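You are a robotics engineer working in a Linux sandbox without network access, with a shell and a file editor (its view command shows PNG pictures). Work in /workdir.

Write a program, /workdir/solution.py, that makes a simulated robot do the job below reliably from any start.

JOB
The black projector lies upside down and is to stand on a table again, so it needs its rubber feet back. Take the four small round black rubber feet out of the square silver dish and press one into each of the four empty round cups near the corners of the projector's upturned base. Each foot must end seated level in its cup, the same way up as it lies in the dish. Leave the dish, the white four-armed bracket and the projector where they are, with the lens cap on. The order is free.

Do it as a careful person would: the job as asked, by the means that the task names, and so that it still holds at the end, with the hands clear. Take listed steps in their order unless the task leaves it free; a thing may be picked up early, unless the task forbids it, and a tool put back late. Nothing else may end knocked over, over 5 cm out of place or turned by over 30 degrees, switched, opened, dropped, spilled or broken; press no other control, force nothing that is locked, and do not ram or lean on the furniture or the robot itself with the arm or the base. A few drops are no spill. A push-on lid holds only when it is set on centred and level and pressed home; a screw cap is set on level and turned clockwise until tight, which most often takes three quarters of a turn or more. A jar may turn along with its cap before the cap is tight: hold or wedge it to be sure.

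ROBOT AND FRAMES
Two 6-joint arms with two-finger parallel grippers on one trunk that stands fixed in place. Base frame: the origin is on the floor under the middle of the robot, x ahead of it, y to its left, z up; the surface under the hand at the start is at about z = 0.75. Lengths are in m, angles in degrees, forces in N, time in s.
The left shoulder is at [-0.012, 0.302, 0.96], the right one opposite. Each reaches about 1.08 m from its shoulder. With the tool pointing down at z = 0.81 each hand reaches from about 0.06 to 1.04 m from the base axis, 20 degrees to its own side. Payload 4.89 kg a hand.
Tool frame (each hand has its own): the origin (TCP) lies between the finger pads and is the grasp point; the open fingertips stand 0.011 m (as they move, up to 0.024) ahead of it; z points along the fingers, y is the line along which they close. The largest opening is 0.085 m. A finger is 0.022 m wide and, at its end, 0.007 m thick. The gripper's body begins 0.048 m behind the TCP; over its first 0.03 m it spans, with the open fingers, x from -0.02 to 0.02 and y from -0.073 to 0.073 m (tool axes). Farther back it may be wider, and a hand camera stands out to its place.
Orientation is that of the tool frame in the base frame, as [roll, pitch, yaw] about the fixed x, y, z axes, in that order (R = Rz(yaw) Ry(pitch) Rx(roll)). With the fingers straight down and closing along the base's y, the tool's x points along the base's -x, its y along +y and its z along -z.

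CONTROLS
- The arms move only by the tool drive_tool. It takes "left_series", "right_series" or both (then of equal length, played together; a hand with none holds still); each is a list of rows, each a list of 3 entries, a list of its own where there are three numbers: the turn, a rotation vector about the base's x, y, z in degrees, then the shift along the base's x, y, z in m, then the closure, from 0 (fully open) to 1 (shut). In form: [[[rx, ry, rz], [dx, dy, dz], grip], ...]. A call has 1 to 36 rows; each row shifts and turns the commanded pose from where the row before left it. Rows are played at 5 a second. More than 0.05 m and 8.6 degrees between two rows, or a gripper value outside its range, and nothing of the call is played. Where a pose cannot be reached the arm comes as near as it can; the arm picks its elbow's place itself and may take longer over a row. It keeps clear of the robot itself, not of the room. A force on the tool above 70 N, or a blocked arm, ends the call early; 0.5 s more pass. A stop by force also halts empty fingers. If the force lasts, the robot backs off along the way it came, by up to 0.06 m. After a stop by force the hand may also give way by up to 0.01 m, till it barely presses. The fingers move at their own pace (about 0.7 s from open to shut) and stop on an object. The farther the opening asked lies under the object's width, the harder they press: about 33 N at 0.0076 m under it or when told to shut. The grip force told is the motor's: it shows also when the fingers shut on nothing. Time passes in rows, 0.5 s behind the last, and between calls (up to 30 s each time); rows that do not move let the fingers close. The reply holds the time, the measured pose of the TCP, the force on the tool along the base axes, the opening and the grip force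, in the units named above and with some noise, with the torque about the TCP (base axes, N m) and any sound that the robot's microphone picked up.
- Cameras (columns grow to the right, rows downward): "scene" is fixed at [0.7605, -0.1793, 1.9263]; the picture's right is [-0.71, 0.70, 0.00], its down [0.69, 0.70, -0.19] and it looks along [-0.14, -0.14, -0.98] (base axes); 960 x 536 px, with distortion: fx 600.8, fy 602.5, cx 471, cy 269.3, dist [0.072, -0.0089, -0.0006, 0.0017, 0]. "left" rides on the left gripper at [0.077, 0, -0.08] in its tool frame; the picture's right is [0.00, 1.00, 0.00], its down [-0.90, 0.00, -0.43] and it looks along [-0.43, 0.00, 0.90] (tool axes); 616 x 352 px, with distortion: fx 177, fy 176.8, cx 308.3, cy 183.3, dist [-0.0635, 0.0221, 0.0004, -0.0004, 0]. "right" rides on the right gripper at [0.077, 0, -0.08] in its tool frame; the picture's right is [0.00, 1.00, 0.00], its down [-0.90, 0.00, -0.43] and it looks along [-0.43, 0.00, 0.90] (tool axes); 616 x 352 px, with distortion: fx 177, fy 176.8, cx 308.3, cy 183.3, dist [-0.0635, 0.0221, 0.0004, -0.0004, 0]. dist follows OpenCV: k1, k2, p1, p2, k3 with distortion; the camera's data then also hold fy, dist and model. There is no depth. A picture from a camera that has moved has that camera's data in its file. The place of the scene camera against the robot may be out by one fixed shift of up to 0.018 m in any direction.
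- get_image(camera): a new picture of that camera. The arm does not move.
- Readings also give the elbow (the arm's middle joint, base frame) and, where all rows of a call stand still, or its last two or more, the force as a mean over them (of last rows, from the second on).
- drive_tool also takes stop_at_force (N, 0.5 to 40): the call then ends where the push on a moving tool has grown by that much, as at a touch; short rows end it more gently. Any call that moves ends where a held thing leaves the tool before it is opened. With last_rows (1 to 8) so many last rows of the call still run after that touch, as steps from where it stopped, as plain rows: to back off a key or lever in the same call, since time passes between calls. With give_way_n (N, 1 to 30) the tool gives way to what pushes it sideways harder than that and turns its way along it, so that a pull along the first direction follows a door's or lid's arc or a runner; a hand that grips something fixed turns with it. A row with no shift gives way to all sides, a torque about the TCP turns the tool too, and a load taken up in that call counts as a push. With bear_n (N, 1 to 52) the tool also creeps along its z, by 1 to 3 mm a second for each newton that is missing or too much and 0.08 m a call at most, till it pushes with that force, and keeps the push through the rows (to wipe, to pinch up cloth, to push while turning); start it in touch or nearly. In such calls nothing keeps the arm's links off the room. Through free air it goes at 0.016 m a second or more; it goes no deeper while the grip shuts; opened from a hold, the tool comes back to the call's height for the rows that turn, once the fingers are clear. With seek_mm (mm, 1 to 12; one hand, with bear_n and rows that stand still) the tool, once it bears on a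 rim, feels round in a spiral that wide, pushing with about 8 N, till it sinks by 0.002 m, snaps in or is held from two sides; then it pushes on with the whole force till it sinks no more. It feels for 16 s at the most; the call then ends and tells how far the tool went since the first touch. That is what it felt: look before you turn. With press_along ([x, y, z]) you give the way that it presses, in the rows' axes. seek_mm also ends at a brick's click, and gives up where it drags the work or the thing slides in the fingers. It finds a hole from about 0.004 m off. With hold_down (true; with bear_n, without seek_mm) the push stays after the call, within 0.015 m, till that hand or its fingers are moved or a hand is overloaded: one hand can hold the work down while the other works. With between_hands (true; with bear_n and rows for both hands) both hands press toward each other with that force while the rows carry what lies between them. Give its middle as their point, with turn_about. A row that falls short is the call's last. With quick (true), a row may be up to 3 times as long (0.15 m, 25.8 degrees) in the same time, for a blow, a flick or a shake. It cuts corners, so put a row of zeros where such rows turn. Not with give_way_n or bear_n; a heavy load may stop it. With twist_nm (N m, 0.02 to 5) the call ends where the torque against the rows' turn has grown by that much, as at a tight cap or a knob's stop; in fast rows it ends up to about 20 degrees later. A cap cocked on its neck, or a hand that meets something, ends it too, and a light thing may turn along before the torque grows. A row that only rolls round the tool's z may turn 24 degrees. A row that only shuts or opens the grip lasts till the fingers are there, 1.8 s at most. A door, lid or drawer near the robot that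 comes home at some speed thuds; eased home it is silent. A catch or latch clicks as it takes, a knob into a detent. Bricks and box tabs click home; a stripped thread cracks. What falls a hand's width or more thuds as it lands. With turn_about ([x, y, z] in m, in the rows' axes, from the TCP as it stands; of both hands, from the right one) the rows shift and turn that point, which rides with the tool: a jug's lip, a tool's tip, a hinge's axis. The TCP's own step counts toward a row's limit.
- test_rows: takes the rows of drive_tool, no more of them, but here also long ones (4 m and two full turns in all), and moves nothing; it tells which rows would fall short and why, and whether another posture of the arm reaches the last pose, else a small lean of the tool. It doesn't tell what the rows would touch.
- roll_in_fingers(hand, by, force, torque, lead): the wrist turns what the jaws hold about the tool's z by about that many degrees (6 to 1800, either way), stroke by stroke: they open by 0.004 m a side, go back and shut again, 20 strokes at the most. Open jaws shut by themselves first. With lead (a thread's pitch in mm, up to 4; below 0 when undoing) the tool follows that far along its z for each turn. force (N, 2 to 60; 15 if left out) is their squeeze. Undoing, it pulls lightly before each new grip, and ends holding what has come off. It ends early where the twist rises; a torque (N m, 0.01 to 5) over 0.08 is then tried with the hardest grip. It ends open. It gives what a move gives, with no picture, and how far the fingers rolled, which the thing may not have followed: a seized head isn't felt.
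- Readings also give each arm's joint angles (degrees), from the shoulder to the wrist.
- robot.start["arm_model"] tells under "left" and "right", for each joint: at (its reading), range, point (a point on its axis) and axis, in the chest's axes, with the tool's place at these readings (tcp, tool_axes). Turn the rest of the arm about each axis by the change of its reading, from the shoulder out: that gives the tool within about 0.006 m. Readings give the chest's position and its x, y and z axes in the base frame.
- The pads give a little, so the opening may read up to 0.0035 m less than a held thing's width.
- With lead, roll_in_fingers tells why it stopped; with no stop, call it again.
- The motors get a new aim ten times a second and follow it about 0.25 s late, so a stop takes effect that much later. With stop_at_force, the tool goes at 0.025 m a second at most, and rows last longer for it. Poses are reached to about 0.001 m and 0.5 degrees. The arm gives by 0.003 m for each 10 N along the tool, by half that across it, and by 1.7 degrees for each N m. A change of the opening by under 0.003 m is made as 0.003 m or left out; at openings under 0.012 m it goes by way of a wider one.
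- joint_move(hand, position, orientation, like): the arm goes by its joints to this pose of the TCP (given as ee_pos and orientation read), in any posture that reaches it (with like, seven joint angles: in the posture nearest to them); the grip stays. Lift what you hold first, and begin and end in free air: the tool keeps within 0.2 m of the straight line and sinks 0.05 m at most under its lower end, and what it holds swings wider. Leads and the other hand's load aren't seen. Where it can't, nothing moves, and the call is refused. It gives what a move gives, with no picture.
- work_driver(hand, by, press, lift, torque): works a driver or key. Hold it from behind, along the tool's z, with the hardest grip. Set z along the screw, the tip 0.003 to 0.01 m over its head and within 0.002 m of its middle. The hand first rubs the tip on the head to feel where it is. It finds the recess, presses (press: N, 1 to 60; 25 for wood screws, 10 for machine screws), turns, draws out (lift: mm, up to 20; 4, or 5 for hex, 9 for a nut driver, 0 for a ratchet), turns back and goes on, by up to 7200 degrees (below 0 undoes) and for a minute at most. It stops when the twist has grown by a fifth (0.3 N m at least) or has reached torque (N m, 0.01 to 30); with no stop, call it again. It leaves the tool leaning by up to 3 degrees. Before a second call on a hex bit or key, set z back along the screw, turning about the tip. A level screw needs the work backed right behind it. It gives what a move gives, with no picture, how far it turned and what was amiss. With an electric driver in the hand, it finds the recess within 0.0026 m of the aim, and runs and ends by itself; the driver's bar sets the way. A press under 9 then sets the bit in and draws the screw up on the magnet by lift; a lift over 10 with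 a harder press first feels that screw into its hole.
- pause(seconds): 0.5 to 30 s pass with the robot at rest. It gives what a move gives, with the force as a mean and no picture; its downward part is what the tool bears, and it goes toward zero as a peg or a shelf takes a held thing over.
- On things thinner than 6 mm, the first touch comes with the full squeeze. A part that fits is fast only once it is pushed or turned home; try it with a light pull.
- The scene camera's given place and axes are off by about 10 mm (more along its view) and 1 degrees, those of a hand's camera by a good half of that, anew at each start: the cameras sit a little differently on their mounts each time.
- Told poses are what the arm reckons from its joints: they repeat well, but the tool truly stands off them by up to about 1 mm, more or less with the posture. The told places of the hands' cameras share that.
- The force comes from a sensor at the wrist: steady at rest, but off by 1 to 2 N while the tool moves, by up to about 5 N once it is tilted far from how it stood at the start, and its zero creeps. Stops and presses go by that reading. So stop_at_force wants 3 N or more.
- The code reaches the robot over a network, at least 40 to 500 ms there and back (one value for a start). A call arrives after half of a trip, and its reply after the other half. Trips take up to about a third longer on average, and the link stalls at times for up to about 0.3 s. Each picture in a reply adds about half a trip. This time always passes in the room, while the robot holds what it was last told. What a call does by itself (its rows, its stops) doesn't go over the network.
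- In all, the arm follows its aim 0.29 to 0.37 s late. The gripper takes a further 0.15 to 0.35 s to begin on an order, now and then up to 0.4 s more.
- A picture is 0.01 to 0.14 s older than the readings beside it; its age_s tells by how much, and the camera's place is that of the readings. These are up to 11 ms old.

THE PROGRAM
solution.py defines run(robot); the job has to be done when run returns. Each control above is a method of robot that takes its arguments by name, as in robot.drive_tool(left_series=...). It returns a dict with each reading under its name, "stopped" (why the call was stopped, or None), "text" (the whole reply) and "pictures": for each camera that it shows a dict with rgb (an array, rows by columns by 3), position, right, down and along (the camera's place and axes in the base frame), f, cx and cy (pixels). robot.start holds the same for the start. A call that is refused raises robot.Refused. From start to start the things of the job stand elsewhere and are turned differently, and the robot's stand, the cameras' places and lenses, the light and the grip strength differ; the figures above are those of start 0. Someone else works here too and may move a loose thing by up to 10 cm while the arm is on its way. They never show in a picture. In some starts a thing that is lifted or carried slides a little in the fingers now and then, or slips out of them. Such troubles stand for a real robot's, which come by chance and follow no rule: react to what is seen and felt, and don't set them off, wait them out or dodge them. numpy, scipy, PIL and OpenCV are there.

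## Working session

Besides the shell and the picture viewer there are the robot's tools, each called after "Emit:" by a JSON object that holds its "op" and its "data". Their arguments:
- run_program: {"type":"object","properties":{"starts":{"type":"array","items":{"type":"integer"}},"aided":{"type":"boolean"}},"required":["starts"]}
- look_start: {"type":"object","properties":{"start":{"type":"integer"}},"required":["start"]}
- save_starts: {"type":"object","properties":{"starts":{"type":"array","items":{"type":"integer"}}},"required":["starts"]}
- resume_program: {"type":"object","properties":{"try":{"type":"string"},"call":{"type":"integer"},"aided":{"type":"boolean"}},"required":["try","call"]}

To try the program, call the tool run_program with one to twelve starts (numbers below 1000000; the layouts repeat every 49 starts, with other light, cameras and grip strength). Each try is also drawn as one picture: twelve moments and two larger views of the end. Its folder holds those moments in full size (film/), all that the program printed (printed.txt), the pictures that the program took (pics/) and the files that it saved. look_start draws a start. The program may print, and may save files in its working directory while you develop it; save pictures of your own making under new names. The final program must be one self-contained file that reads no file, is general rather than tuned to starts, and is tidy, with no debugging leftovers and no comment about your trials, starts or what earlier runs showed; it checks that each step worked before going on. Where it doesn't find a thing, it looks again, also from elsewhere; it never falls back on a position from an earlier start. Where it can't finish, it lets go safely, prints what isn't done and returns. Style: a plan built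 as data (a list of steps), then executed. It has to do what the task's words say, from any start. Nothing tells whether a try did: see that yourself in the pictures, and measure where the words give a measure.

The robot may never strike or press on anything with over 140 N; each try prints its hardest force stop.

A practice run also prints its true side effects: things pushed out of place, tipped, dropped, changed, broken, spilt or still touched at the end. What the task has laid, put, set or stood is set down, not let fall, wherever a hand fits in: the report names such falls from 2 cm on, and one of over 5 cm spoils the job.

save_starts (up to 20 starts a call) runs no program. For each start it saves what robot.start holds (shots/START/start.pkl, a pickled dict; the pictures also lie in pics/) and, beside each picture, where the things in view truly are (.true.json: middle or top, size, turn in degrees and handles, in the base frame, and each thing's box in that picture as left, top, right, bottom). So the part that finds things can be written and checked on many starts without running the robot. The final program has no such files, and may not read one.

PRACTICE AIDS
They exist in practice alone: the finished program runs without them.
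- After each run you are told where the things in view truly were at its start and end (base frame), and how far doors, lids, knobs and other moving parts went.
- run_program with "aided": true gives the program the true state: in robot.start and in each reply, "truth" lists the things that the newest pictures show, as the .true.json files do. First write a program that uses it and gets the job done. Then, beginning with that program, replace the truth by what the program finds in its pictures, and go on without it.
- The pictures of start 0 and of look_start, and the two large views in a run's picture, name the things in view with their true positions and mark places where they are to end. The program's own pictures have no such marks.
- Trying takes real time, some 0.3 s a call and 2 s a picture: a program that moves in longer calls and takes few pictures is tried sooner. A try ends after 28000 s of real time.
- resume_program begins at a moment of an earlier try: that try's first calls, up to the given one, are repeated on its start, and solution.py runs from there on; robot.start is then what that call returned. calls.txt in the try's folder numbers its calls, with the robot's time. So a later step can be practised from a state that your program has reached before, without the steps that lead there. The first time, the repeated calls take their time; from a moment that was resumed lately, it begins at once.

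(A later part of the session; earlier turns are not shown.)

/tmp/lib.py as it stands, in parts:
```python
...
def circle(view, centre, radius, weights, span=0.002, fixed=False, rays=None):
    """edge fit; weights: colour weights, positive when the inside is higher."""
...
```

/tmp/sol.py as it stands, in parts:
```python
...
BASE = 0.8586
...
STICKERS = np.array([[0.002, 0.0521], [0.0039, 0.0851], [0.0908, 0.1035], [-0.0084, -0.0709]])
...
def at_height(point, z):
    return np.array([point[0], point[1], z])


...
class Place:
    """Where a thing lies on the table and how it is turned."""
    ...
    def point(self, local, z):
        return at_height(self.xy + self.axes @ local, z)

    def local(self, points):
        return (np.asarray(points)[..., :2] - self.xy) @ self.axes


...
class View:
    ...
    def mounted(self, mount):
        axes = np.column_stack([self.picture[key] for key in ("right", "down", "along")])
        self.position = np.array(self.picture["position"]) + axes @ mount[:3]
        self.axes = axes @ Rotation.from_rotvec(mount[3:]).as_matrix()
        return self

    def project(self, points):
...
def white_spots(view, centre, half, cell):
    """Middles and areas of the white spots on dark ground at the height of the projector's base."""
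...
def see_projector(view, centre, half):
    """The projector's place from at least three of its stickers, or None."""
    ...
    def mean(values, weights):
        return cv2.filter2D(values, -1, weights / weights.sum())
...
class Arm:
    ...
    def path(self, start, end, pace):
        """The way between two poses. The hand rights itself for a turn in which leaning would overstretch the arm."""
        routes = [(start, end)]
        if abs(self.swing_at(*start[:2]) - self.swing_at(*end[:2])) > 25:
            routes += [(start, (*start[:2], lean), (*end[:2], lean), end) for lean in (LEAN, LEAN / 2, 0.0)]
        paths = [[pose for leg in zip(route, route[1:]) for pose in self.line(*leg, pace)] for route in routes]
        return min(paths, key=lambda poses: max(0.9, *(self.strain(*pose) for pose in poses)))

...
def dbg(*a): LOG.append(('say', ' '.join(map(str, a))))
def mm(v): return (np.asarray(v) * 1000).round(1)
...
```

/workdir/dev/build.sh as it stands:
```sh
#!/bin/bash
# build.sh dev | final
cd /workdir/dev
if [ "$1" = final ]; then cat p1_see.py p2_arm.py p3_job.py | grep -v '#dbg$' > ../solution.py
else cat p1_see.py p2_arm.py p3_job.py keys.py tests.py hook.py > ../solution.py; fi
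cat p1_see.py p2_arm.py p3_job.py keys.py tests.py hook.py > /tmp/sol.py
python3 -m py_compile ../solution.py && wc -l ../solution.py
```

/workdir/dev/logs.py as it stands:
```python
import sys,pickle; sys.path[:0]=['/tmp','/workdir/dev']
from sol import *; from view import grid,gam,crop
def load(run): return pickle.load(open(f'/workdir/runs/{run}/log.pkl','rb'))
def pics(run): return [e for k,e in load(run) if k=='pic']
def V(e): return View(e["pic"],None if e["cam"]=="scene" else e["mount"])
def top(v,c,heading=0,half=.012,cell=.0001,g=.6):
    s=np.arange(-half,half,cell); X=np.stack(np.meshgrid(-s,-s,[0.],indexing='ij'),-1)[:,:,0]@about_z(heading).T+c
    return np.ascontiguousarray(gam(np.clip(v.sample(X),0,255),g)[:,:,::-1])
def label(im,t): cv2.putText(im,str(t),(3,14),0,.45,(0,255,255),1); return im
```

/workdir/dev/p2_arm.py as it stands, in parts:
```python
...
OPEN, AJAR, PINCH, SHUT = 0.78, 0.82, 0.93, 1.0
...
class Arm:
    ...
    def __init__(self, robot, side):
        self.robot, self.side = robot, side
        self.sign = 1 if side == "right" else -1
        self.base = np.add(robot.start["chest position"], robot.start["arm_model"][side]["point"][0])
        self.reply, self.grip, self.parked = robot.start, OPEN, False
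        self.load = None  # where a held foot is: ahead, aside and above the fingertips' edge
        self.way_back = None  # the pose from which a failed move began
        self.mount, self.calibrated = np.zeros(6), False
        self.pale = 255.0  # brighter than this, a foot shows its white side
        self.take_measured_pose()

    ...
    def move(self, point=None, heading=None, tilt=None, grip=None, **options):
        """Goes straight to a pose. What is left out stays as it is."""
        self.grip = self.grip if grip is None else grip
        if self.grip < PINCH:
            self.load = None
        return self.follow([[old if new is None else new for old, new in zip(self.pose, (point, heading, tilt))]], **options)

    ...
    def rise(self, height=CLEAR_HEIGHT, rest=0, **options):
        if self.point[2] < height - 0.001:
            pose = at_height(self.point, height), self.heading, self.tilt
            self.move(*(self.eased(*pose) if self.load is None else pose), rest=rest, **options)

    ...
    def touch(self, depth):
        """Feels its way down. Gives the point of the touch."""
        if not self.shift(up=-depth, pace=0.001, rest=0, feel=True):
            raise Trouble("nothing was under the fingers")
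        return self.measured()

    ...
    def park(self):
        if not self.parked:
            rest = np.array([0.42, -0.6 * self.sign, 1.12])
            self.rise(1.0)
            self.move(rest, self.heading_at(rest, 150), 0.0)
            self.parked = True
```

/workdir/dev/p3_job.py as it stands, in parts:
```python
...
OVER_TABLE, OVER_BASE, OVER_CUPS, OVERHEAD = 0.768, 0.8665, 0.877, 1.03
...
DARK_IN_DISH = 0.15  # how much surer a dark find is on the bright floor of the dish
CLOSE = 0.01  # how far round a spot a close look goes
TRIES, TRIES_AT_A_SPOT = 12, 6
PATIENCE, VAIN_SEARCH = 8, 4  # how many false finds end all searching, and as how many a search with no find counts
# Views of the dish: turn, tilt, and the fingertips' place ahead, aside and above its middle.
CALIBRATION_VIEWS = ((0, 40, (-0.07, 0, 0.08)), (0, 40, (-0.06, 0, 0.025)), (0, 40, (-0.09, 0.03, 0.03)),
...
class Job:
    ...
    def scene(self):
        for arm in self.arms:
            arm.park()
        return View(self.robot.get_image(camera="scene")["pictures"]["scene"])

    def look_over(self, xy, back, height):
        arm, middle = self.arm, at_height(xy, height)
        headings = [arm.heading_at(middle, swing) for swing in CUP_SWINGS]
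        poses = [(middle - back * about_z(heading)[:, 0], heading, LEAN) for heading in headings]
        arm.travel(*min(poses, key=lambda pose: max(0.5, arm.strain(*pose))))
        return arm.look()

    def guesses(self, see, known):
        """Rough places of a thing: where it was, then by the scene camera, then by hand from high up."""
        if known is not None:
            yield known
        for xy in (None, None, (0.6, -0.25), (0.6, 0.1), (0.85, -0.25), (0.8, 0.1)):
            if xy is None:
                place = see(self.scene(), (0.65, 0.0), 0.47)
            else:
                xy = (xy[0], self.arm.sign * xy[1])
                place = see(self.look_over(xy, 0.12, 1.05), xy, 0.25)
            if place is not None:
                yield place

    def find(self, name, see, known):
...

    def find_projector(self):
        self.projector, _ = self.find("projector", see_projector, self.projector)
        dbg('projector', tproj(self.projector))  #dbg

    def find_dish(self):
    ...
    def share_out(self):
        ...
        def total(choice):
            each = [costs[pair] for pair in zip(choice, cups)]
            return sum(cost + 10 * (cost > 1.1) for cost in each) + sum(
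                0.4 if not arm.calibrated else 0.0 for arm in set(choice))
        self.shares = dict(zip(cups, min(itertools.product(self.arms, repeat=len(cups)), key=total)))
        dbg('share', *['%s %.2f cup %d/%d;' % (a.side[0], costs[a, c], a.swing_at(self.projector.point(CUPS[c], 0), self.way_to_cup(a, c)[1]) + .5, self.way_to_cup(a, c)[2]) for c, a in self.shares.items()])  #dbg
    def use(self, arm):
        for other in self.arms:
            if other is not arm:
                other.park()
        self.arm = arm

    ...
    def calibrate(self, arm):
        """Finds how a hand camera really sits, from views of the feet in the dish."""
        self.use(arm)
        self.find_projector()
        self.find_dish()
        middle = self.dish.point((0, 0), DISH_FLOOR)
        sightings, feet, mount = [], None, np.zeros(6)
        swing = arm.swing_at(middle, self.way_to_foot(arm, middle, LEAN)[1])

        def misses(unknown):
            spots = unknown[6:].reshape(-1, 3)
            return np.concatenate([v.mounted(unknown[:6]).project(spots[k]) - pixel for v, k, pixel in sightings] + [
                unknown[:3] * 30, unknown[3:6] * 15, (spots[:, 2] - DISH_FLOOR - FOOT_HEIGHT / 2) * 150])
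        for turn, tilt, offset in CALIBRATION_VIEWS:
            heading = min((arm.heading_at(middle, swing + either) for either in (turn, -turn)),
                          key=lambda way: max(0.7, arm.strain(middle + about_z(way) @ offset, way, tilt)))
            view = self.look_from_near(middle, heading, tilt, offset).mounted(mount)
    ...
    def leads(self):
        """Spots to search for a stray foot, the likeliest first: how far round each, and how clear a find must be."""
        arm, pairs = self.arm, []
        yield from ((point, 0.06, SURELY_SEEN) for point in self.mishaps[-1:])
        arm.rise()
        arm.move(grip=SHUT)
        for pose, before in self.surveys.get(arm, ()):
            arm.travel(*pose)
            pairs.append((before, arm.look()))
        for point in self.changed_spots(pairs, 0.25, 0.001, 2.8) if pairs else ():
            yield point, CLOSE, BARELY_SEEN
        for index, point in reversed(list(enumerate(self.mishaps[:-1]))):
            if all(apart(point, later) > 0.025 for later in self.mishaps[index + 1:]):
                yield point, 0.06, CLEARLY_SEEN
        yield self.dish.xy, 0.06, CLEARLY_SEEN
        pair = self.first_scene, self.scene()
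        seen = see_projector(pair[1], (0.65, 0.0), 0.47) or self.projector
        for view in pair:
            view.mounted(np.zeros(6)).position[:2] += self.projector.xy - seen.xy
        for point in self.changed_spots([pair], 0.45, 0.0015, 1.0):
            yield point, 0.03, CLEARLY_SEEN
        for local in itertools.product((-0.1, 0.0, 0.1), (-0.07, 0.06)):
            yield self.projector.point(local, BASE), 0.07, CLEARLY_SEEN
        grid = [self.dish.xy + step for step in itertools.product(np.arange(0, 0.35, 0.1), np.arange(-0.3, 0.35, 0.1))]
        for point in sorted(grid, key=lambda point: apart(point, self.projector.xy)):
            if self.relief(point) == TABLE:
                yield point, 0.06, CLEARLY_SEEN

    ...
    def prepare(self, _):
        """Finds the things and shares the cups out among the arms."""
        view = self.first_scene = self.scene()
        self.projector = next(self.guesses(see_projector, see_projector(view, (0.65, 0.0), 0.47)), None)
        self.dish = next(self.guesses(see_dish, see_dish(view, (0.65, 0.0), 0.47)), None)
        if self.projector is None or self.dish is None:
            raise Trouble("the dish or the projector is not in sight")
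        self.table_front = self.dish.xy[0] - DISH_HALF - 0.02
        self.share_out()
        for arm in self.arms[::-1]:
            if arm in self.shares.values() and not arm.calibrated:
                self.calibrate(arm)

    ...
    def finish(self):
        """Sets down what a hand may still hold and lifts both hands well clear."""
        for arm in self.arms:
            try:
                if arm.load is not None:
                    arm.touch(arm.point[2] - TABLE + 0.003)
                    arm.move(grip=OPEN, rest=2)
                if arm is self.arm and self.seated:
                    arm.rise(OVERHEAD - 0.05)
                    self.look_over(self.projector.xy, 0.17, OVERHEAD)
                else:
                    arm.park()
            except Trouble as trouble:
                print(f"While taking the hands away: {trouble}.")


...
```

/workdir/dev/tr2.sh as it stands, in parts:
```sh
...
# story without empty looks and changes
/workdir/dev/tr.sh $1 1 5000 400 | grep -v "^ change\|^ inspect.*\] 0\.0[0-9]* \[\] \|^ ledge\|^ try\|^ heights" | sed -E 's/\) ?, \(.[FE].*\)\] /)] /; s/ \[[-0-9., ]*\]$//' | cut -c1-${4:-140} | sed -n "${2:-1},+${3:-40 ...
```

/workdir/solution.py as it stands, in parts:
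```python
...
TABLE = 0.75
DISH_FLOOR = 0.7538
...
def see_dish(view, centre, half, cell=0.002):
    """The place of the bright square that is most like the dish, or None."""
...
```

```bash
cd /workdir; ls runs/038_start80 | head; head -c 1500 runs/038_start80/dbg.txt; cat > /tmp/t24.py <<'E'
import sys; sys.path[:0]=['/workdir/dev']
from logs import *
P=pics('038_start80')
for e in P[:4]:
    p=e['pic']; print(e['cam'],{k:(np.round(v,4).tolist() if k!='rgb' and not isinstance(v,str) else getattr(v,'shape',v)) for k,v in p.items()})
    if e['truth']:
        for t in e['truth']:
            if 'projector' in t['name'] or 'cup' in t['name']: print('   ',t)
P=pics('038_start79')
for e in P[:3]:
    p=e['pic']; print(e['cam'],{k:(np.round(v,4).tolist() if k!='rgb' and not isinstance(v,str) else getattr(v,'shape',v)) for k,v in p.items()})
E
python3 /tmp/t24.py
```

```text
calls.txt
dbg.txt
film
film.png
log.pkl
pics
printed.txt
solution.py
== prepare None 0.0
  dish score 0.52 ([-6.0, 2.0], 0.0)
share r 0.49 cup 12/48; r 0.12 cup 12/40; r 0.12 cup 12/40; r 0.12 cup 12/40;
TROUBLE prepare the projector is not in sight at [0.7178 0.0118 1.0492] []
== prepare None 71.7
  dish score 0.51 ([-6.0, 2.0], 0.0)
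share r 0.49 cup 12/48; r 0.12 cup 12/40; r 0.12 cup 12/40; r 0.12 cup 12/40;
TROUBLE prepare the projector is not in sight at [0.717  0.0119 1.0495] []
== prepare None 145.2
  dish score 0.51 ([-6.0, 2.0], 0.0)
share r 0.49 cup 12/48; r 0.12 cup 12/40; r 0.12 cup 12/40; r 0.12 cup 12/40;
TROUBLE prepare the projector is not in sight at [0.7163 0.0118 1.0491] []
== prepare None 218.8
  dish score 0.51 ([-6.0, 2.0], 0.0)
share r 0.49 cup 12/48; r 0.12 cup 12/40; r 0.12 cup 12/40; r 0.12 cup 12/40;
TROUBLE prepare the projector is not in sight at [0.7165 0.0117 1.049 ] []
== prepare None 292.4
  dish score 0.51 ([-6.0, 2.0], 0.0)
share r 0.49 cup 12/48; r 0.12 cup 12/40; r 0.12 cup 12/40; r 0.12 cup 12/40;
TROUBLE prepare the projector is not in sight at [0.7159 0.0111 1.0492] []
== prepare None 365.9
  dish score 0.51 ([-6.0, 2.0], 0.0)
share r 0.49 cup 12/48; r 0.12 cup 12/40; r 0.12 cup 12/40; r 0.12 cup 12/40;
TROUBLE prepare the projector is not in sight at [0.7153 0.0107 1.0496] []
== prepare None 439.6
  dish score 0.51 ([-6.0, 2.0], 0.0)
share r 0.49 cup 12/48; r 0.12 cup 12/40; r 0.12 cup 12/40; r 0.12 cup 12/40;
TROUBLE prepare the projector is not in sight at [0.7145 0.0113 1.0494] []
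== prepare None 513scene {'position': [0.7155, 0.0411, 2.0486], 'right': [0.0, -0.9991, 0.0428], 'down': [-0.9999, -0.0005, -0.0122], 'along': [0.0122, -0.0427, -0.999], 'f': 454.0, 'cx': 471.0, 'cy': 269.3, 'fy': 455.2, 'dist': [0.072, -0.0089, -0.0006, 0.0017, 0.0], 'model': 'radial', 'age_s': 0.074, 'rgb': (536, 960, 3)}
    {'name': 'lens side rear foot cup', 'top': [0.852, 0.26, 0.865], 'size': [0.012, 0.012], 'yaw': -16.0}
    {'name': 'lens side front foot cup', 'top': [0.808, 0.107, 0.865], 'size': [0.012, 0.012], 'yaw': -16.0}
    {'name': 'vent side rear foot cup', 'top': [0.633, 0.324, 0.865], 'size': [0.012, 0.012], 'yaw': -16.0}
    {'name': 'vent side front foot cup', 'top': [0.588, 0.171, 0.865], 'size': [0.012, 0.012], 'yaw': -16.0}
    {'name': 'projector', 'centre': [0.716, 0.2, 0.81], 'size': [0.32, 0.281, 0.12], 'yaw': -16.0, 'tilt': 0, 'foot_top_z': [0.75, 0.87]}
right {'position': [0.6425, 0.1044, 1.0754], 'right': [0.8283, -0.5603, 0.0005], 'down': [-0.5423, -0.802, -0.2506], 'along': [0.1408, 0.2074, -0.9681], 'f': 177.0, 'cx': 308.3, 'cy': 183.3, 'fy': 176.8, 'dist': [-0.0635, 0.0221, 0.0004, -0.0004, 0.0], 'model': 'radial', 'age_s': 0.044, 'rgb': (352, 616, 3)}
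    {'name': 'lens side rear foot cup', 'top': [0.852, 0.26, 0.865], 'size': [0.012, 0.012], 'yaw': -16.0}
    {'name': 'lens side front foot cup', 'top': [0.808, 0.107, 0.865], 'size': [0.012, 0.012], 'yaw': -16.0}
    {'name': 'vent side rear foot cup', 'top': [0.633, 0.324, 0.865], 'size': [0.012, 0.012], 'yaw': -16.0}
    {'name': 'vent side front foot cup', 'top': [0.588, 0.171, 0.865], 'size': [0.012, 0.012], 'yaw': -16.0}
    {'name': 'projector', 'centre': [0.716, 0.2, 0.81], 'size': [0.32, 0.281, 0.12], 'yaw': -16.0, 'tilt': 0, 'foot_top_z': [0.75, 0.87]}
right {'position': [0.5916, 0.0299, 1.1751], 'right': [0.8287, -0.5598, 0.001], 'down': [-0.5418, -0.8023, -0.2505], 'along': [0.141, 0.207, -0.9681], 'f': 177.0, 'cx': 308.3, 'cy': 183.3, 'fy': 176.8, 'dist': [-0.0635, 0.0221, 0.0004, -0.0004, 0.0], 'model': 'radial', 'age_s': 0.046, 'rgb': (352, 616, 3)}
    {'name': 'lens side rear foot cup', 'top': [0.852, 0.26, 0.865], 'size': [0.012, 0.012], 'yaw': -16.0}
    {'name': 'lens side front foot cup', 'top': [0.808, 0.107, 0.865], 'size': [0.012, 0.012], 'yaw': -16.0}
    {'name': 'vent side rear foot cup', 'top': [0.633, 0.324, 0.865], 'size': [0.012, 0.012], 'yaw': -16.0}
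    {'name': 'vent side front foot cup', 'top': [0.588, 0.171, 0.865], 'size': [0.012, 0.012], 'yaw': -16.0}
    {'name': 'projector', 'centre': [0.716, 0.2, 0.81], 'size': [0.32, 0.281, 0.12], 'yaw': -16.0, 'tilt': 0, 'foot_top_z': [0.75, 0.87]}
scene {'position': [0.7155, 0.0411, 2.0486], 'right': [0.0, -0.9991, 0.0428], 'down': [-0.9999, -0.0005, -0.0122], 'along': [0.0122, -0.0427, -0.999], 'f': 454.0, 'cx': 471.0, 'cy': 269.3, 'fy': 455.2, 'dist': [0.072, -0.0089, -0.0006, 0.0017, 0.0], 'model': 'radial', 'age_s': 0.065, 'rgb': (536, 960, 3)}
    {'name': 'lens side rear foot cup', 'top': [0.852, 0.26, 0.865], 'size': [0.012, 0.012], 'yaw': -16.0}
    {'name': 'lens side front foot cup', 'top': [0.808, 0.107, 0.865], 'size': [0.012, 0.012], 'yaw': -16.0}
    {'name': 'vent side rear foot cup', 'top': [0.633, 0.324, 0.865], 'size': [0.012, 0.012], 'yaw': -16.0}
    {'name': 'vent side front foot cup', 'top': [0.588, 0.171, 0.865], 'size': [0.012, 0.012], 'yaw': -16.0}
    {'name': 'projector', 'centre': [0.716, 0.2, 0.81], 'size': [0.32, 0.281, 0.12], 'yaw': -16.0, 'tilt': 0, 'foot_top_z': [0.75, 0.87]}
scene {'position': [0.829, -0.0334, 2.0405], 'right': [0.1356, 0.9908, 0.0], 'down': [0.9816, -0.1344, -0.136], 'along': [-0.1347, 0.0184, -0.9907], 'f': 411.5, 'cx': 471.0, 'cy': 269.3, 'fy': 412.7, 'dist': [0.072, -0.0089, -0.0006, 0.0017, 0.0], 'model': 'radial', 'age_s': 0.016, 'rgb': (536, 960, 3)}
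right {'position': [0.5945, 0.1531, 1.0757], 'right': [0.8704, -0.4924, 0.0032], 'down': [-0.4762, -0.8434, -0.2488], 'along': [0.1252, 0.2151, -0.9685], 'f': 177.0, 'cx': 308.3, 'cy': 183.3, 'fy': 176.8, 'dist': [-0.0635, 0.0221, 0.0004, -0.0004, 0.0], 'model': 'radial', 'age_s': 0.032, 'rgb': (352, 616, 3)}
right {'position': [0.4721, -0.0989, 1.0753], 'right': [0.8838, -0.4678, 0.0037], 'down': [-0.4524, -0.8566, -0.2482], 'along': [0.1192, 0.2177, -0.9687], 'f': 177.0, 'cx': 308.3, 'cy': 183.3, 'fy': 176.8, 'dist': [-0.0635, 0.0221, 0.0004, -0.0004, 0.0], 'model': 'radial', 'age_s': 0.048, 'rgb': (352, 616, 3)}
```

```bash
cd /workdir; cat > /tmp/t25.py <<'E'
import sys; sys.path[:0]=['/workdir/dev']
from logs import *
ims=[]
for run in ('038_start80','038_start79'):
    P=[e for e in pics(run) if e['cam']=='right'][:1]
    for e in P:
        v=V(e); im=cv2.resize(np.ascontiguousarray(gam(np.clip(v.rgb,0,255),.7)[:,:,::-1]),None,fx=2,fy=2,interpolation=cv2.INTER_CUBIC)
        for t in e['truth']:
            if 'cup' in t['name']:
                c=v.project(t['top'])*2+.5; cv2.circle(im,tuple(int(x) for x in c),9,(0,0,255),1)
            if t['name']=='projector':
                pl=Place(t['centre'],t['yaw'])
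                for s in STICKERS:
                    c=v.project(pl.point(s,BASE))*2+.5; cv2.circle(im,tuple(int(x) for x in c),5,(0,255,0),1)
        ims.append(im[:520,250:1000])
cv2.imwrite('/tmp/a.png',np.hstack(ims))
E
python3 /tmp/t25.py
```

```text
(no output)
```

View /tmp/a.png

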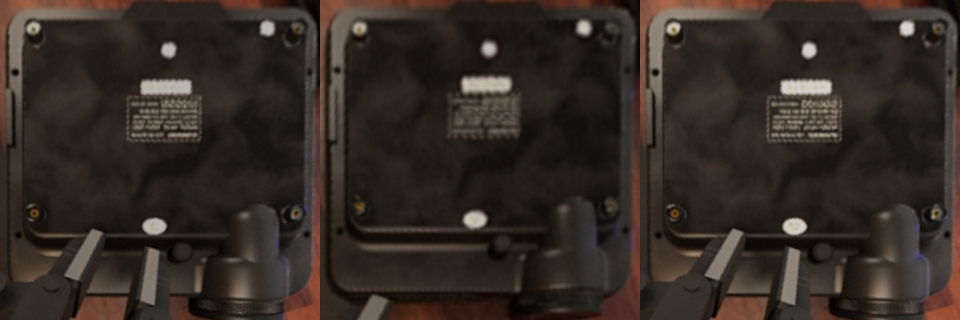

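```bash
cd /workdir; grep -h '^calibrated' runs/*/dbg.txt | sed 's/\[\[.*//; s/\[None.*//' | python3 -c "
import sys,re,numpy as np
R={}
for l in sys.stdin:
    n=[float(x) for x in re.findall(r'-?\d+\.?\d*',l)]
    R[tuple(np.round(np.array(n[2:5])/2))]=n[:8]
A=np.array(list(R.values())); np.set_printoptions(suppress=True,precision=2,linewidth=160)
print(len(A)); print('std',A.std(0)); print('min',A.min(0)); print('max',A.max(0)); print(np.sort(A[:,4]))
"
cat > /tmp/t26.py <<'E'
import sys; sys.path[:0]=['/workdir/dev']
from logs import *
P=[e for e in pics('038_start80') if e['cam']=='right'][:12]
pl=Place((0.716,0.2),-16); obs=[]
for e in P:
    v=V(e); sp,ar=white_spots(v,pl.xy,.3,.001); L=pl.local(sp)
    for k,s in enumerate(STICKERS):
        if len(L):
            d=np.linalg.norm(L-(s*1.13+[.003,.014]),axis=1)
            if d.min()<.012: obs.append((v,pl.point(s,BASE),v.project(at_height(sp[d.argmin()],BASE))))
print(len(obs))
f=least_squares(lambda m:np.concatenate([v.mounted(m).project(p)-q for v,p,q in obs]),np.zeros(6),x_scale=.001,loss='soft_l1')
print(mm(f.x[:3]),np.degrees(f.x[3:]),f.fun.std())
E
python3 /tmp/t26.py
```

```text
61
std [4.64 0.02 3.07 2.92 7.1  0.4  0.32 0.43]
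min [  7.     0.06  -8.6   -5.3  -17.6   -0.95  -0.51  -1.32]
max [28.    0.15  6.5   8.8  15.6   0.8   0.75  0.85]
[-17.6 -16.7 -15.1 -14.8 -14.8 -12.9 -12.6 -11.2 -10.9 -10.6 -10.6  -9.6  -9.5  -9.3  -8.6  -7.6  -7.3  -6.8  -6.7  -6.3  -5.2  -4.9  -4.7  -4.6  -4.4  -3.3
  -3.1  -3.1  -2.7  -2.4  -2.2  -2.   -1.6  -1.5  -1.2  -0.9  -0.8  -0.6  -0.1   0.    0.    0.1   0.9   1.2   1.3   1.6   1.6   1.7   1.8   3.1   3.4   3.4
   3.6   4.3   4.4   5.    6.3   7.9  10.3  14.4  15.6]
42
[ 3.5  3.4 21.6] [-0.6541 -0.4419  0.217 ] 1.719390727986709
```

```bash
cd /workdir; cat > /tmp/t27.py <<'E'
import sys,glob,re,time; sys.path[:0]=['/workdir/dev']
from logs import *
M=np.outer(np.arange(-0.032,0.033,0.008),[0,0,1,0,0,0])
for d in sorted(glob.glob('runs/038_*')+glob.glob('runs/036_*')):
    run=d[5:]; P=pics(run); seen=set()
    for e in P:
        if e['cam']=='scene' or e['cam'] in seen: continue
        seen.add(e['cam'])
        final=[x['mount'] for x in P if x['cam']==e['cam']][-1]
        t=[t for t in e['truth'] if t['name']=='projector'][0]
        v=V(e); t0=time.time()
        ok=[m for m in M if see_projector(v.mounted(m),t['centre'][:2],0.16)]
        print(run,e['cam'],mm([m[2] for m in ok]),'->',mm(np.median(ok,0)[2]) if ok else None,'cal',mm(final[2]),round(time.time()-t0,1))
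    del P
E
python3 /tmp/t27.py
```

```text
036_start0 right [-24. -16.  -8.   0.] -> -12.0 cal -14.8 0.6
036_start1 left [-16.  -8.   0.   8.] -> -4.0 cal -7.3 0.6
036_start10 left [-8.  0.  8. 16.] -> 4.0 cal 0.0 0.6
036_start11 left [ 0.  8. 16. 24.] -> 12.0 cal 5.0 0.5
036_start12 left [-8.  0.  8. 16.] -> 4.0 cal -0.9 0.5
036_start16 left [-8.  0.  8. 16. 24.] -> 8.0 cal -0.0 0.5
036_start16 right [-16.  -8.   0.   8.] -> -4.0 cal -4.5 0.5
036_start21 left [-8.  0.  8.] -> 0.0 cal -6.7 0.5
036_start32 left [ 8. 16. 24.] -> 16.0 cal 14.4 0.5
036_start4 right [-16.  -8.   0.] -> -8.0 cal -9.3 0.5
036_start6 left [-8.  0.  8. 16.] -> 4.0 cal -3.1 0.5
036_start6 right [-24. -16.  -8.   0.   8.] -> -8.0 cal -8.6 0.5
036_start7 left [] -> None cal -0.1 0.5
036_start8 right [-16.  -8.   0.   8.] -> -4.0 cal -10.6 0.5
038_start65 left [-24. -16.  -8.   0.   8.] -> -8.0 cal -17.6 0.5
038_start65 right [-16.  -8.   0.   8.  24.] -> 0.0 cal -9.5 0.5
038_start77 left [-8.  0.  8.] -> 0.0 cal -6.8 0.5
038_start78 left [-8.  0.  8. 16. 24.] -> 8.0 cal -0.6 0.5
038_start79 right [ 0.  8. 16. 24.] -> 12.0 cal 6.3 0.5
038_start80 right [16. 24. 32.] -> 24.0 cal 0.0 0.5
038_start82 left [-16.  -8.   0.   8.] -> -4.0 cal -4.6 0.6
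038_start82 right [-8.  0.  8. 16. 24.] -> 8.0 cal -2.2 0.6
038_start83 right [-16.  -8.   0.   8.  16.] -> 0.0 cal -4.9 0.5
038_start84 left [-8.  0.  8. 16.] -> 4.0 cal -2.4 0.5
038_start85 left [ 0.  8. 16.] -> 8.0 cal 1.8 0.5
038_start86 left [-32.  -8.   0.   8.  16.] -> 0.0 cal -0.8 0.5
038_start86 right [-16.  -8.   0.   8.] -> -4.0 cal -4.4 0.5
038_start87 left [-8.  0.  8. 16. 24.] -> 8.0 cal 1.7 0.5
038_start88 right [ 0.  8. 16. 24.] -> 12.0 cal 1.2 0.5
```

```bash
cd /workdir; cat > /tmp/t28.py <<'E'
import glob,re,numpy as np
rows=[]
for f in sorted(glob.glob('runs/03[1268]_*/dbg.txt')):
    L=open(f).read().split('\n'); step=None; cur={}
    for l in L:
        if l.startswith('=='):
            step=l.split()[1]
            if step=='regrip': cur={'run':f[5:-8]}
        n=lambda s:[float(x) for x in re.findall(r'-?\d+\.?\d*',s)]
        if step=='regrip' and l.startswith('  ledge'): cur['score']=n(l)[0]; cur['seen']=n(l)[1:4]
        if step=='regrip' and l.startswith('grip'): cur['w']=n(l)[2]; cur['F']=n(l)[3]; cur['up']=n(l)[1]
        if step=='regrip' and l.startswith('held') and 'None' not in l: cur['load']=n(l)[:3]; cur['true']=n(l)[3:7]
        if step=='insert' and 'true' in cur and 'res' not in cur:
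            if l.startswith('  try'): cur['res']=n(l)[2]; cur['at']=n(l)[3:]; rows.append(cur)
            if l.startswith('STOP'): cur['res']=l[:60]; rows.append(cur)
np.set_printoptions(suppress=True,precision=2,linewidth=170)
a=np.array([r['true'][0] for r in rows]); b=np.array([r['load'][0] for r in rows]); w=np.array([r['w'] for r in rows])
print(len(a),'true ahead',a.mean(),a.std(),'load',b.mean(),b.std())
for lo in np.arange(-2,2.1,.5):
    m=(a>=lo)&(a<lo+.5)
    if m.any(): print(lo,m.sum(),'w',w[m].mean().round(4),'first probe ok',sum(isinstance(r['res'],float) and r['res']<.6 for r,k in zip(rows,m) if k),'stops',sum(isinstance(r['res'],str) for r,k in zip(rows,m) if k))
for r in rows:
    if isinstance(r['res'],str) or r['true'][0]>1.1: print(r)
E
python3 /tmp/t28.py
```

```text
181 true ahead -0.02320441988950274 0.8495775402437038 load -0.10110497237569063 0.35522756697632063
-2.0 7 w 0.0103 first probe ok 7 stops 0
-1.5 15 w 0.0102 first probe ok 14 stops 1
-1.0 28 w 0.0102 first probe ok 28 stops 0
-0.5 39 w 0.0101 first probe ok 38 stops 1
0.0 44 w 0.0101 first probe ok 44 stops 0
0.5 26 w 0.0101 first probe ok 25 stops 1
1.0 14 w 0.0101 first probe ok 12 stops 1
1.5 7 w 0.01 first probe ok 5 stops 2
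2.0 1 w 0.0101 first probe ok 1 stops 0
{'run': '031_start14', 'score': 0.94, 'seen': [-0.2, 1.8, 1.6], 'w': 0.0101, 'F': 21.7, 'up': 1.2, 'load': [0.3, 0.6, 0.3], 'true': [1.2, -1.0, 1.1, 1.0], 'res': 0.1, 'at': [0.6, -1.5, 0.6, 1.0]}
{'run': '031_start14', 'score': 0.93, 'seen': [-0.0, 1.1, 1.6], 'w': 0.0103, 'F': 21.6, 'up': 0.7, 'load': [0.1, -0.2, 0.9], 'true': [1.4, 0.6, 1.4, 1.0], 'res': 0.1, 'at': [0.4, 0.6, 1.7, 1.0]}
{'run': '031_start14', 'score': 0.85, 'seen': [-0.2, 1.3, 2.6], 'w': 0.0101, 'F': 21.2, 'up': 1.0, 'load': [0.2, 0.1, 0.5], 'true': [1.3, 1.3, 0.9, 1.0], 'res': -0.1, 'at': [1.6, 0.3, 0.8, 1.0]}
{'run': '031_start15', 'score': 0.93, 'seen': [-0.8, 1.1, 1.6], 'w': 0.0099, 'F': 19.6, 'up': 1.2, 'load': [0.3, -0.0, 1.2], 'true': [1.5, -0.5, 1.7, 1.0], 'res': -0.1, 'at': [0.9, -0.1, 1.7, 1.0]}
{'run': '031_start19', 'score': 0.95, 'seen': [-0.3, 1.3, 1.6], 'w': 0.01, 'F': 22.1, 'up': 0.2, 'load': [0.2, -0.8, 2.0], 'true': [1.3, 0.3, 2.7, 1.0], 'res': -0.4, 'at': [0.9, -0.2, 2.8, 1.0]}
{'run': '031_start23', 'score': 0.94, 'seen': [-1.0, 1.6, 1.6], 'w': 0.0101, 'F': 20.7, 'up': 0.7, 'load': [0.2, -0.3, 0.9], 'true': [1.9, -0.9, 0.9, 1.0], 'res': 0.1, 'at': [1.2, -0.2, 1.7, 1.0]}
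{'run': '031_start23', 'score': 0.87, 'seen': [-0.9, 1.1, 1.6], 'w': 0.0097, 'F': 21.8, 'up': 1.1, 'load': [0.6, 0.0, 0.5], 'true': [1.6, 0.0, 1.1, 1.0], 'res': 'STOP stopped in row 8 (left hand): the held thing left the t'}
{'run': '031_start23', 'score': 0.94, 'seen': [-0.7, 1.0, 1.6], 'w': 0.0101, 'F': 21.4, 'up': 1.0, 'load': [0.6, -0.1, 0.8], 'true': [2.3, -0.2, 1.2, 0.0], 'res': 0.2, 'at': [1.3, -0.3, 1.8, 0.0]}
{'run': '031_start26', 'score': 0.94, 'seen': [-0.8, -0.2, 1.6], 'w': 0.01, 'F': 25.3, 'up': 0.7, 'load': [-0.0, 0.1, 0.7], 'true': [1.5, -0.4, 0.9, 0.0], 'res': 0.2, 'at': [1.3, -0.1, 1.4, 0.0]}
{'run': '031_start26', 'score': 0.9, 'seen': [-0.9, -0.4, 1.6], 'w': 0.0096, 'F': 27.1, 'up': 1.2, 'load': [0.5, 0.2, 0.1], 'true': [0.8, 0.1, 0.1, 3.0], 'res': 'STOP stopped in row 8 (right hand): the held thing left the '}
{'run': '032_start11', 'score': 0.96, 'seen': [-1.3, -0.3, 1.6], 'w': 0.0103, 'F': 21.6, 'up': -0.7, 'load': [0.2, -0.2, 3.3], 'true': [1.7, -0.2, 3.5, 0.0], 'res': 0.4, 'at': [0.8, -0.5, 2.9, 0.0]}
{'run': '032_start16', 'score': 0.95, 'seen': [-0.5, -0.5, 1.6], 'w': 0.0099, 'F': 21.7, 'up': 0.3, 'load': [0.0, 0.5, 1.3], 'true': [1.2, -0.8, 1.9, 1.0], 'res': 'STOP stopped in row 8 (right hand): the force on the tool pa'}
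{'run': '032_start4', 'score': 0.84, 'seen': [0.1, -0.2, 1.6], 'w': 0.0099, 'F': 19.4, 'up': 0.3, 'load': [-0.1, -0.6, 0.7], 'true': [1.2, -0.3, 1.1, 1.0], 'res': 0.4, 'at': [1.5, 0.5, 1.3, 1.0]}
{'run': '032_start4', 'score': 0.95, 'seen': [0.8, -0.7, 1.6], 'w': 0.0103, 'F': 26.1, 'up': -0.0, 'load': [0.4, -0.2, 0.4], 'true': [1.4, 0.3, 0.9, 0.0], 'res': 0.1, 'at': [1.1, 0.4, 1.0, 0.0]}
{'run': '036_start4', 'score': 0.83, 'seen': [0.4, -0.8, 1.6], 'w': 0.0099, 'F': 24.4, 'up': -0.0, 'load': [-0.1, 0.4, 0.8], 'true': [1.5, 0.2, 1.5, 1.0], 'res': 0.3, 'at': [0.8, 0.6, 1.2, 1.0]}
{'run': '036_start7', 'score': 0.89, 'seen': [-0.1, -0.2, 1.6], 'w': 0.0099, 'F': 20.3, 'up': 0.3, 'load': [-0.7, -0.1, 0.8], 'true': [-1.1, 0.1, 1.2, 0.0], 'res': 'STOP stopped in row 1 (left hand): the held thing left the t'}
{'run': '036_start8', 'score': 0.97, 'seen': [-0.4, -0.3, 1.6], 'w': 0.0101, 'F': 24.4, 'up': 0.2, 'load': [-0.5, -0.0, 1.7], 'true': [-0.1, -0.2, 2.4, 0.0], 'res': 'STOP stopped in row 2 (right hand): the held thing left the '}
{'run': '038_start82', 'score': 0.92, 'seen': [-1.5, -0.6, 1.6], 'w': 0.01, 'F': 13.5, 'up': 0.1, 'load': [0.0, -0.2, 1.2], 'true': [1.6, -0.4, 1.7, 1.0], 'res': 'STOP stopped in row 8 (right hand): the force on the tool pa'}
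{'run': '038_start82', 'score': 0.91, 'seen': [-1.4, 0.2, 1.6], 'w': 0.01, 'F': 16.1, 'up': 0.2, 'load': [-0.7, -0.2, 0.9], 'true': [1.2, -0.6, 1.8, 1.0], 'res': -0.0, 'at': [0.4, -0.0, 1.8, 1.0]}
{'run': '038_start86', 'score': 0.97, 'seen': [-1.3, -1.1, 1.6], 'w': 0.0103, 'F': 20.0, 'up': -0.1, 'load': [0.0, -0.2, 2.8], 'true': [1.2, 0.2, 3.4, 0.0], 'res': 0.9, 'at': [0.9, 0.3, 3.5, 0.0]}
```

```bash
cd /workdir; cat >> /tmp/t28.py <<'E'
print()
runs={r['run'] for r in rows}
X=[]
for k in runs:
    R=[r for r in rows if r['run']==k]
    if len(R)<3: continue
    A=np.array([[r['load'][0],r['up'],r['load'][2],r['w']*1000,r['F']] for r in R]); X.append(A-A.mean(0))
X=np.vstack(X); print(np.corrcoef(X.T)); print(np.linalg.lstsq(X[:,:2],X[:,3],rcond=None)[0])
print(np.unique(w,return_counts=True))
for g in ('031','032','036','038'):
    R=[r for r in rows if r['run'].startswith(g)]; print(g,np.mean([r['load'][0] for r in R]).round(2),np.mean([r['true'][0] for r in R]).round(2),np.mean([r['w'] for r in R]).round(5))
E
python3 /tmp/t28.py | tail -13; grep -h -i 'force' runs/038_start82/printed.txt runs/032_start16/printed.txt | cut -c1-400; grep -n -B8 -A6 'STOP' runs/038_start82/dbg.txt | cut -c1-260
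```

```text
{'run': '038_start86', 'score': 0.97, 'seen': [-1.3, -1.1, 1.6], 'w': 0.0103, 'F': 20.0, 'up': -0.1, 'load': [0.0, -0.2, 2.8], 'true': [1.2, 0.2, 3.4, 0.0], 'res': 0.9, 'at': [0.9, 0.3, 3.5, 0.0]}

[[ 1.   -0.11  0.03 -0.04  0.15]
 [-0.11  1.   -0.79 -0.17  0.06]
 [ 0.03 -0.79  1.    0.09 -0.04]
 [-0.04 -0.17  0.09  1.    0.17]
 [ 0.15  0.06 -0.04  0.17  1.  ]]
[-0.05 -0.16]
(array([0.01, 0.01, 0.01, 0.01, 0.01, 0.01, 0.01, 0.01, 0.01]), array([ 1,  1, 33, 45, 37,  2,  7, 40, 15]))
031 0.18 0.49 0.0101
032 0.13 0.2 0.01015
036 -0.34 -0.28 0.01019
038 -0.37 -0.51 0.01012
56-  cup [-1.3, -0.1] vs guess [0.1 0.2] 3.3 1.0
57-  cup [-1.2, -0.4] vs guess [ 0.2 -0.1] 3.5 1.0
58-  cup [-1.6, -0.4] vs guess [-0.1 -0.1] 3.4 1.0
59-== regrip lens side rear 184.5
60-  ledge 0.92 [-1.5, -0.6, 1.6] guess [0.5, 0.4, -2.8] bright 62 118
61-grip floor -1.3 up 0.1 0.01 13.5
62-held [ 0.  -0.2  1.2] true ([1.6, -0.4, 1.7], 1)
63-== insert lens side rear 203.9
64:STOP stopped in row 8 (right hand): the force on the tool passed its limit at 70 N (the readings are from after the stop); the commanded pose is now the measured one [-0.1 -1.1  4. ] 0.0052
65-TROUBLE insert right arm: the foot slipped out of the fingers at [ 1.0284 -0.0682  0.868 ] [([1.034, -0.065, 0.868], 0), ([0.548, -0.068, 0.756], 0), ([0.548, -0.032, 0.756], 0), ([0.512, -0.032, 0.756], 0)]
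66-== measure lens side rear 216.5
67-projector ([-1.2, -0.1], 0.0)
68-  cup [1.6, 2.4] vs guess [2.1 2.9] 5.5 0.69
69-  cup [0.3, 0.4] vs guess [0.8 0.9] 7.7 0.69
70-  cup [1.3, 0.8] vs guess [1.8 1.3] 5.5 0.62
```

```bash
cd /workdir; for p in 1_see 2_arm 3_job; do cp dev/p$p.py dev/p${p%%_*}_v8.py; done; cat /tmp/ed.py; cat > /tmp/e.py <<'E'
import re
def sub(f,a,b):
    p='/workdir/dev/'+f; s=open(p).read(); assert s.count(a)==1,(s.count(a),a); open(p,'w').write(s.replace(a,b))
J='p3_job.py'
sub(J,'''# Views of the dish: turn''','''# First guesses at how far a hand camera is off along its view.
ROUGH_MOUNTS = np.outer(np.arange(-0.032, 0.041, 0.008), [0, 0, 1, 0, 0, 0])
# Views of the dish: turn''')
sub(J,'''    def find_projector(self):
        self.projector, _ = self.find("projector", see_projector, self.projector)
''','''    def sight_projector(self, view, centre, half):
        """Sees the projector, even where an unchecked hand camera is so far off that it shows at the wrong size."""
        place = see_projector(view, centre, half)
        if place is None and view.on_hand and not self.arm.calibrated:
            mounts = [mount for mount in ROUGH_MOUNTS if see_projector(view.mounted(mount), centre, half)]
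            if len(mounts) > 1:
                self.arm.mount = np.median(mounts, 0)
                dbg('ROUGH', mm(self.arm.mount[2]))  #dbg
                place = see_projector(view.mounted(self.arm.mount), centre, half)
        return place

    def find_projector(self):
        self.projector, _ = self.find("projector", self.sight_projector, self.projector)
''')
sub(J,'''self.projector = next(self.guesses(see_projector, see_projector(view, (0.65, 0.0), 0.47)), None)
        self.dish = next(self.guesses(see_dish, see_dish(view, (0.65, 0.0), 0.47)), None)''',
'''self.projector = next(self.guesses(self.sight_projector, see_projector(view, *WHOLE_TABLE)), None)
        self.dish = next(self.guesses(see_dish, see_dish(view, *WHOLE_TABLE)), None)''')
sub(J,'place = see(self.scene(), (0.65, 0.0), 0.47)','place = see(self.scene(), *WHOLE_TABLE)')
sub(J,'seen = see_projector(pair[1], (0.65, 0.0), 0.47) or','seen = see_projector(pair[1], *WHOLE_TABLE) or')
sub(J,'''CLOSE = 0.01  # how far round a spot a close look goes
''','''CLOSE = 0.01  # how far round a spot a close look goes
WHOLE_TABLE = ((0.65, 0.0), 0.47)  # a middle, and how far round it to look
''')
sub(J,'''        self.use(arm)
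        self.find_projector()
        self.find_dish()
        middle = self.dish.point((0, 0), DISH_FLOOR)
        sightings, feet, mount = [], None, np.zeros(6)
''','''        self.use(arm)
        arm.checks += 1
        self.find_projector()
        self.find_dish()
        middle = self.dish.point((0, 0), DISH_FLOOR)
        sightings, feet, mount = [], None, arm.mount
''')
sub(J,'''            return sum(cost + 10 * (cost > 1.1) for cost in each) + sum(
                0.4 if not arm.calibrated else 0.0 for arm in set(choice))
''','''            unchecked = sum(0.4 + arm.checks ** 2 / 2 for arm in set(choice) if not arm.calibrated)
            return sum(cost + 10 * (cost > 1.1) for cost in each) + unchecked
''')
sub('p2_arm.py','''        self.mount, self.calibrated = np.zeros(6), False
''','''        self.mount, self.calibrated = np.zeros(6), False
        self.checks = 0  # how often the camera's calibration was begun
''')
sub(J,'''        """Sets down what a hand may still hold and lifts both hands well clear."""
        for arm in self.arms:
            try:
                if arm.load is not None:
                    arm.touch(arm.point[2] - TABLE + 0.003)
                    arm.move(grip=OPEN, rest=2)
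                if arm is self.arm and self.seated:
                    arm.rise(OVERHEAD - 0.05)
                    self.look_over(self.projector.xy, 0.17, OVERHEAD)
                else:
                    arm.park()
            except Trouble as trouble:
                print(f"While taking the hands away: {trouble}.")
''','''        """Sets down what a hand may still hold and lifts both hands well clear, one with the work in its view."""
        for arm in self.arms[::-1]:
            try:
                if arm.load is not None:
                    arm.touch(arm.point[2] - TABLE + 0.003)
                    arm.move(grip=OPEN, rest=2)
                if arm is self.arms[0] and self.seated:
                    self.use(arm)
                    arm.rise(OVERHEAD - 0.05)
                    self.look_over(self.projector.xy, 0.17, OVERHEAD)
                else:
                    arm.park()
            except Trouble as trouble:
                print(f"While taking the hands away: {trouble}.")
''')
E
python3 /tmp/e.py; dev/build.sh final; awk 'length>120{print FILENAME": "FNR": "length": "$0}' solution.py; python3 - <<'E'
import ast,re
s=open('/workdir/solution.py').read(); t=ast.parse(s)
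names=set()
for n in ast.walk(t):
    if isinstance(n,(ast.FunctionDef,ast.ClassDef)): names.add(n.name)
    if isinstance(n,ast.Name) and isinstance(n.ctx,ast.Store): names.add(n.id)
    if isinstance(n,ast.Attribute) and isinstance(n.ctx,ast.Store): names.add(n.attr)
    if isinstance(n,ast.arg): names.add(n.arg)
    if isinstance(n,ast.alias): names.add((n.asname or n.name))
print([n for n in names if len(re.findall(r'\b'+re.escape(n)+r'\b',s))<2])
for f in ast.walk(t):
    if isinstance(f,ast.FunctionDef):
        st={n.id for n in ast.walk(f) if isinstance(n,ast.Name) and isinstance(n.ctx,ast.Store)}|{a.arg for a in f.args.args}
        ld={n.id for n in ast.walk(f) if isinstance(n,ast.Name) and isinstance(n.ctx,ast.Load)}
        if st-ld-{'_','self'}: print(f.name,st-ld-{'_','self'})
print(re.findall(r'.*fixed.*',s))
E
```

```text
def sub(s,a,b):
    assert s.count(a)==1,(s.count(a),a); return s.replace(a,b)
def between(s,a,b,new):
    assert s.count(a)==1,(s.count(a),a); i=s.index(a); j=s.index(b,i); return s[:i]+new+s[j:]
1436 ../solution.py
solution.py: 231: 122:     return np.percentile(dark, 80) < 0.7 * np.median(light[0, stickers]) and light[0, shown].min() > 1.2 * np.median(dark)
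solution.py: 304: 125:     """The points of a level plane, how well a foot's outline fits round each, and how much it is a dark blank amid print."""
solution.py: 334: 123:             scores.append(np.where(outside(projector.local(points), PRINT) > 0, outline, np.maximum(outline - 0.1, blank)))
solution.py: 552: 125:         return self.follow([[old if new is None else new for old, new in zip(self.pose, (point, heading, tilt))]], **options)
solution.py: 603: 127:         return min(((point, heading, lean) for lean in np.linspace(tilt, 0, 9)), key=lambda pose: max(1.0, self.strain(*pose)))
solution.py: 784: 127:         return np.select([beside(self.projector, points) == 0, in_dish < DISH_HALF + 0.002, points[..., 0] > self.table_front],
solution.py: 799: 127:             points = [centre + about_z(heading) @ offset for offset in ([0.004, 0, -0.03], [0.004, 0, 0.03], [-0.05, 0, 0.03])]
solution.py: 817: 122:                          + (snag.max() + 3 * snag.mean()) / 0.005 + IMPOSSIBLE * (room < 0.004 or strain > 1.3), heading))
solution.py: 833: 124:         ways = [self.way_to_foot(self.arm, spot, *TURNING_TILTS) + (spot,) for spot in spots if TABLE <= spot[2] < DISH_RIM]
solution.py: 1085: 122:             if arm.clearance(low, arm.heading, lean, self.projector) > 0.002 and arm.strain(low, arm.heading, lean) < 1.3:
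solution.py: 1115: 134:             low, climb, descent = at_height(via, OVER_BASE), self.low_stretch(arm.point, via, first), self.low_stretch(end, via, last)
solution.py: 1409: 124:     return [Step(action, cup) for action in (Job.measure, Job.fetch, Job.carry, Job.aim, Job.regrip, Job.insert, Job.press)]
solution.py: 1413: 122:     """Works through the steps. When one fails, its cup is begun again: at once, and every third time after the others."""
solution.py: 1436: 122:     print(f"Not done: no foot is seated in these cups: {', '.join(missing)}." if missing else "All four feet are seated.")
['run']
['def fit_circle(view, centre, radius, weights, span=0.002, fixed=False):', '    each, prior = np.arange(len(rays)), 30.0 if fixed else 0.01']
```

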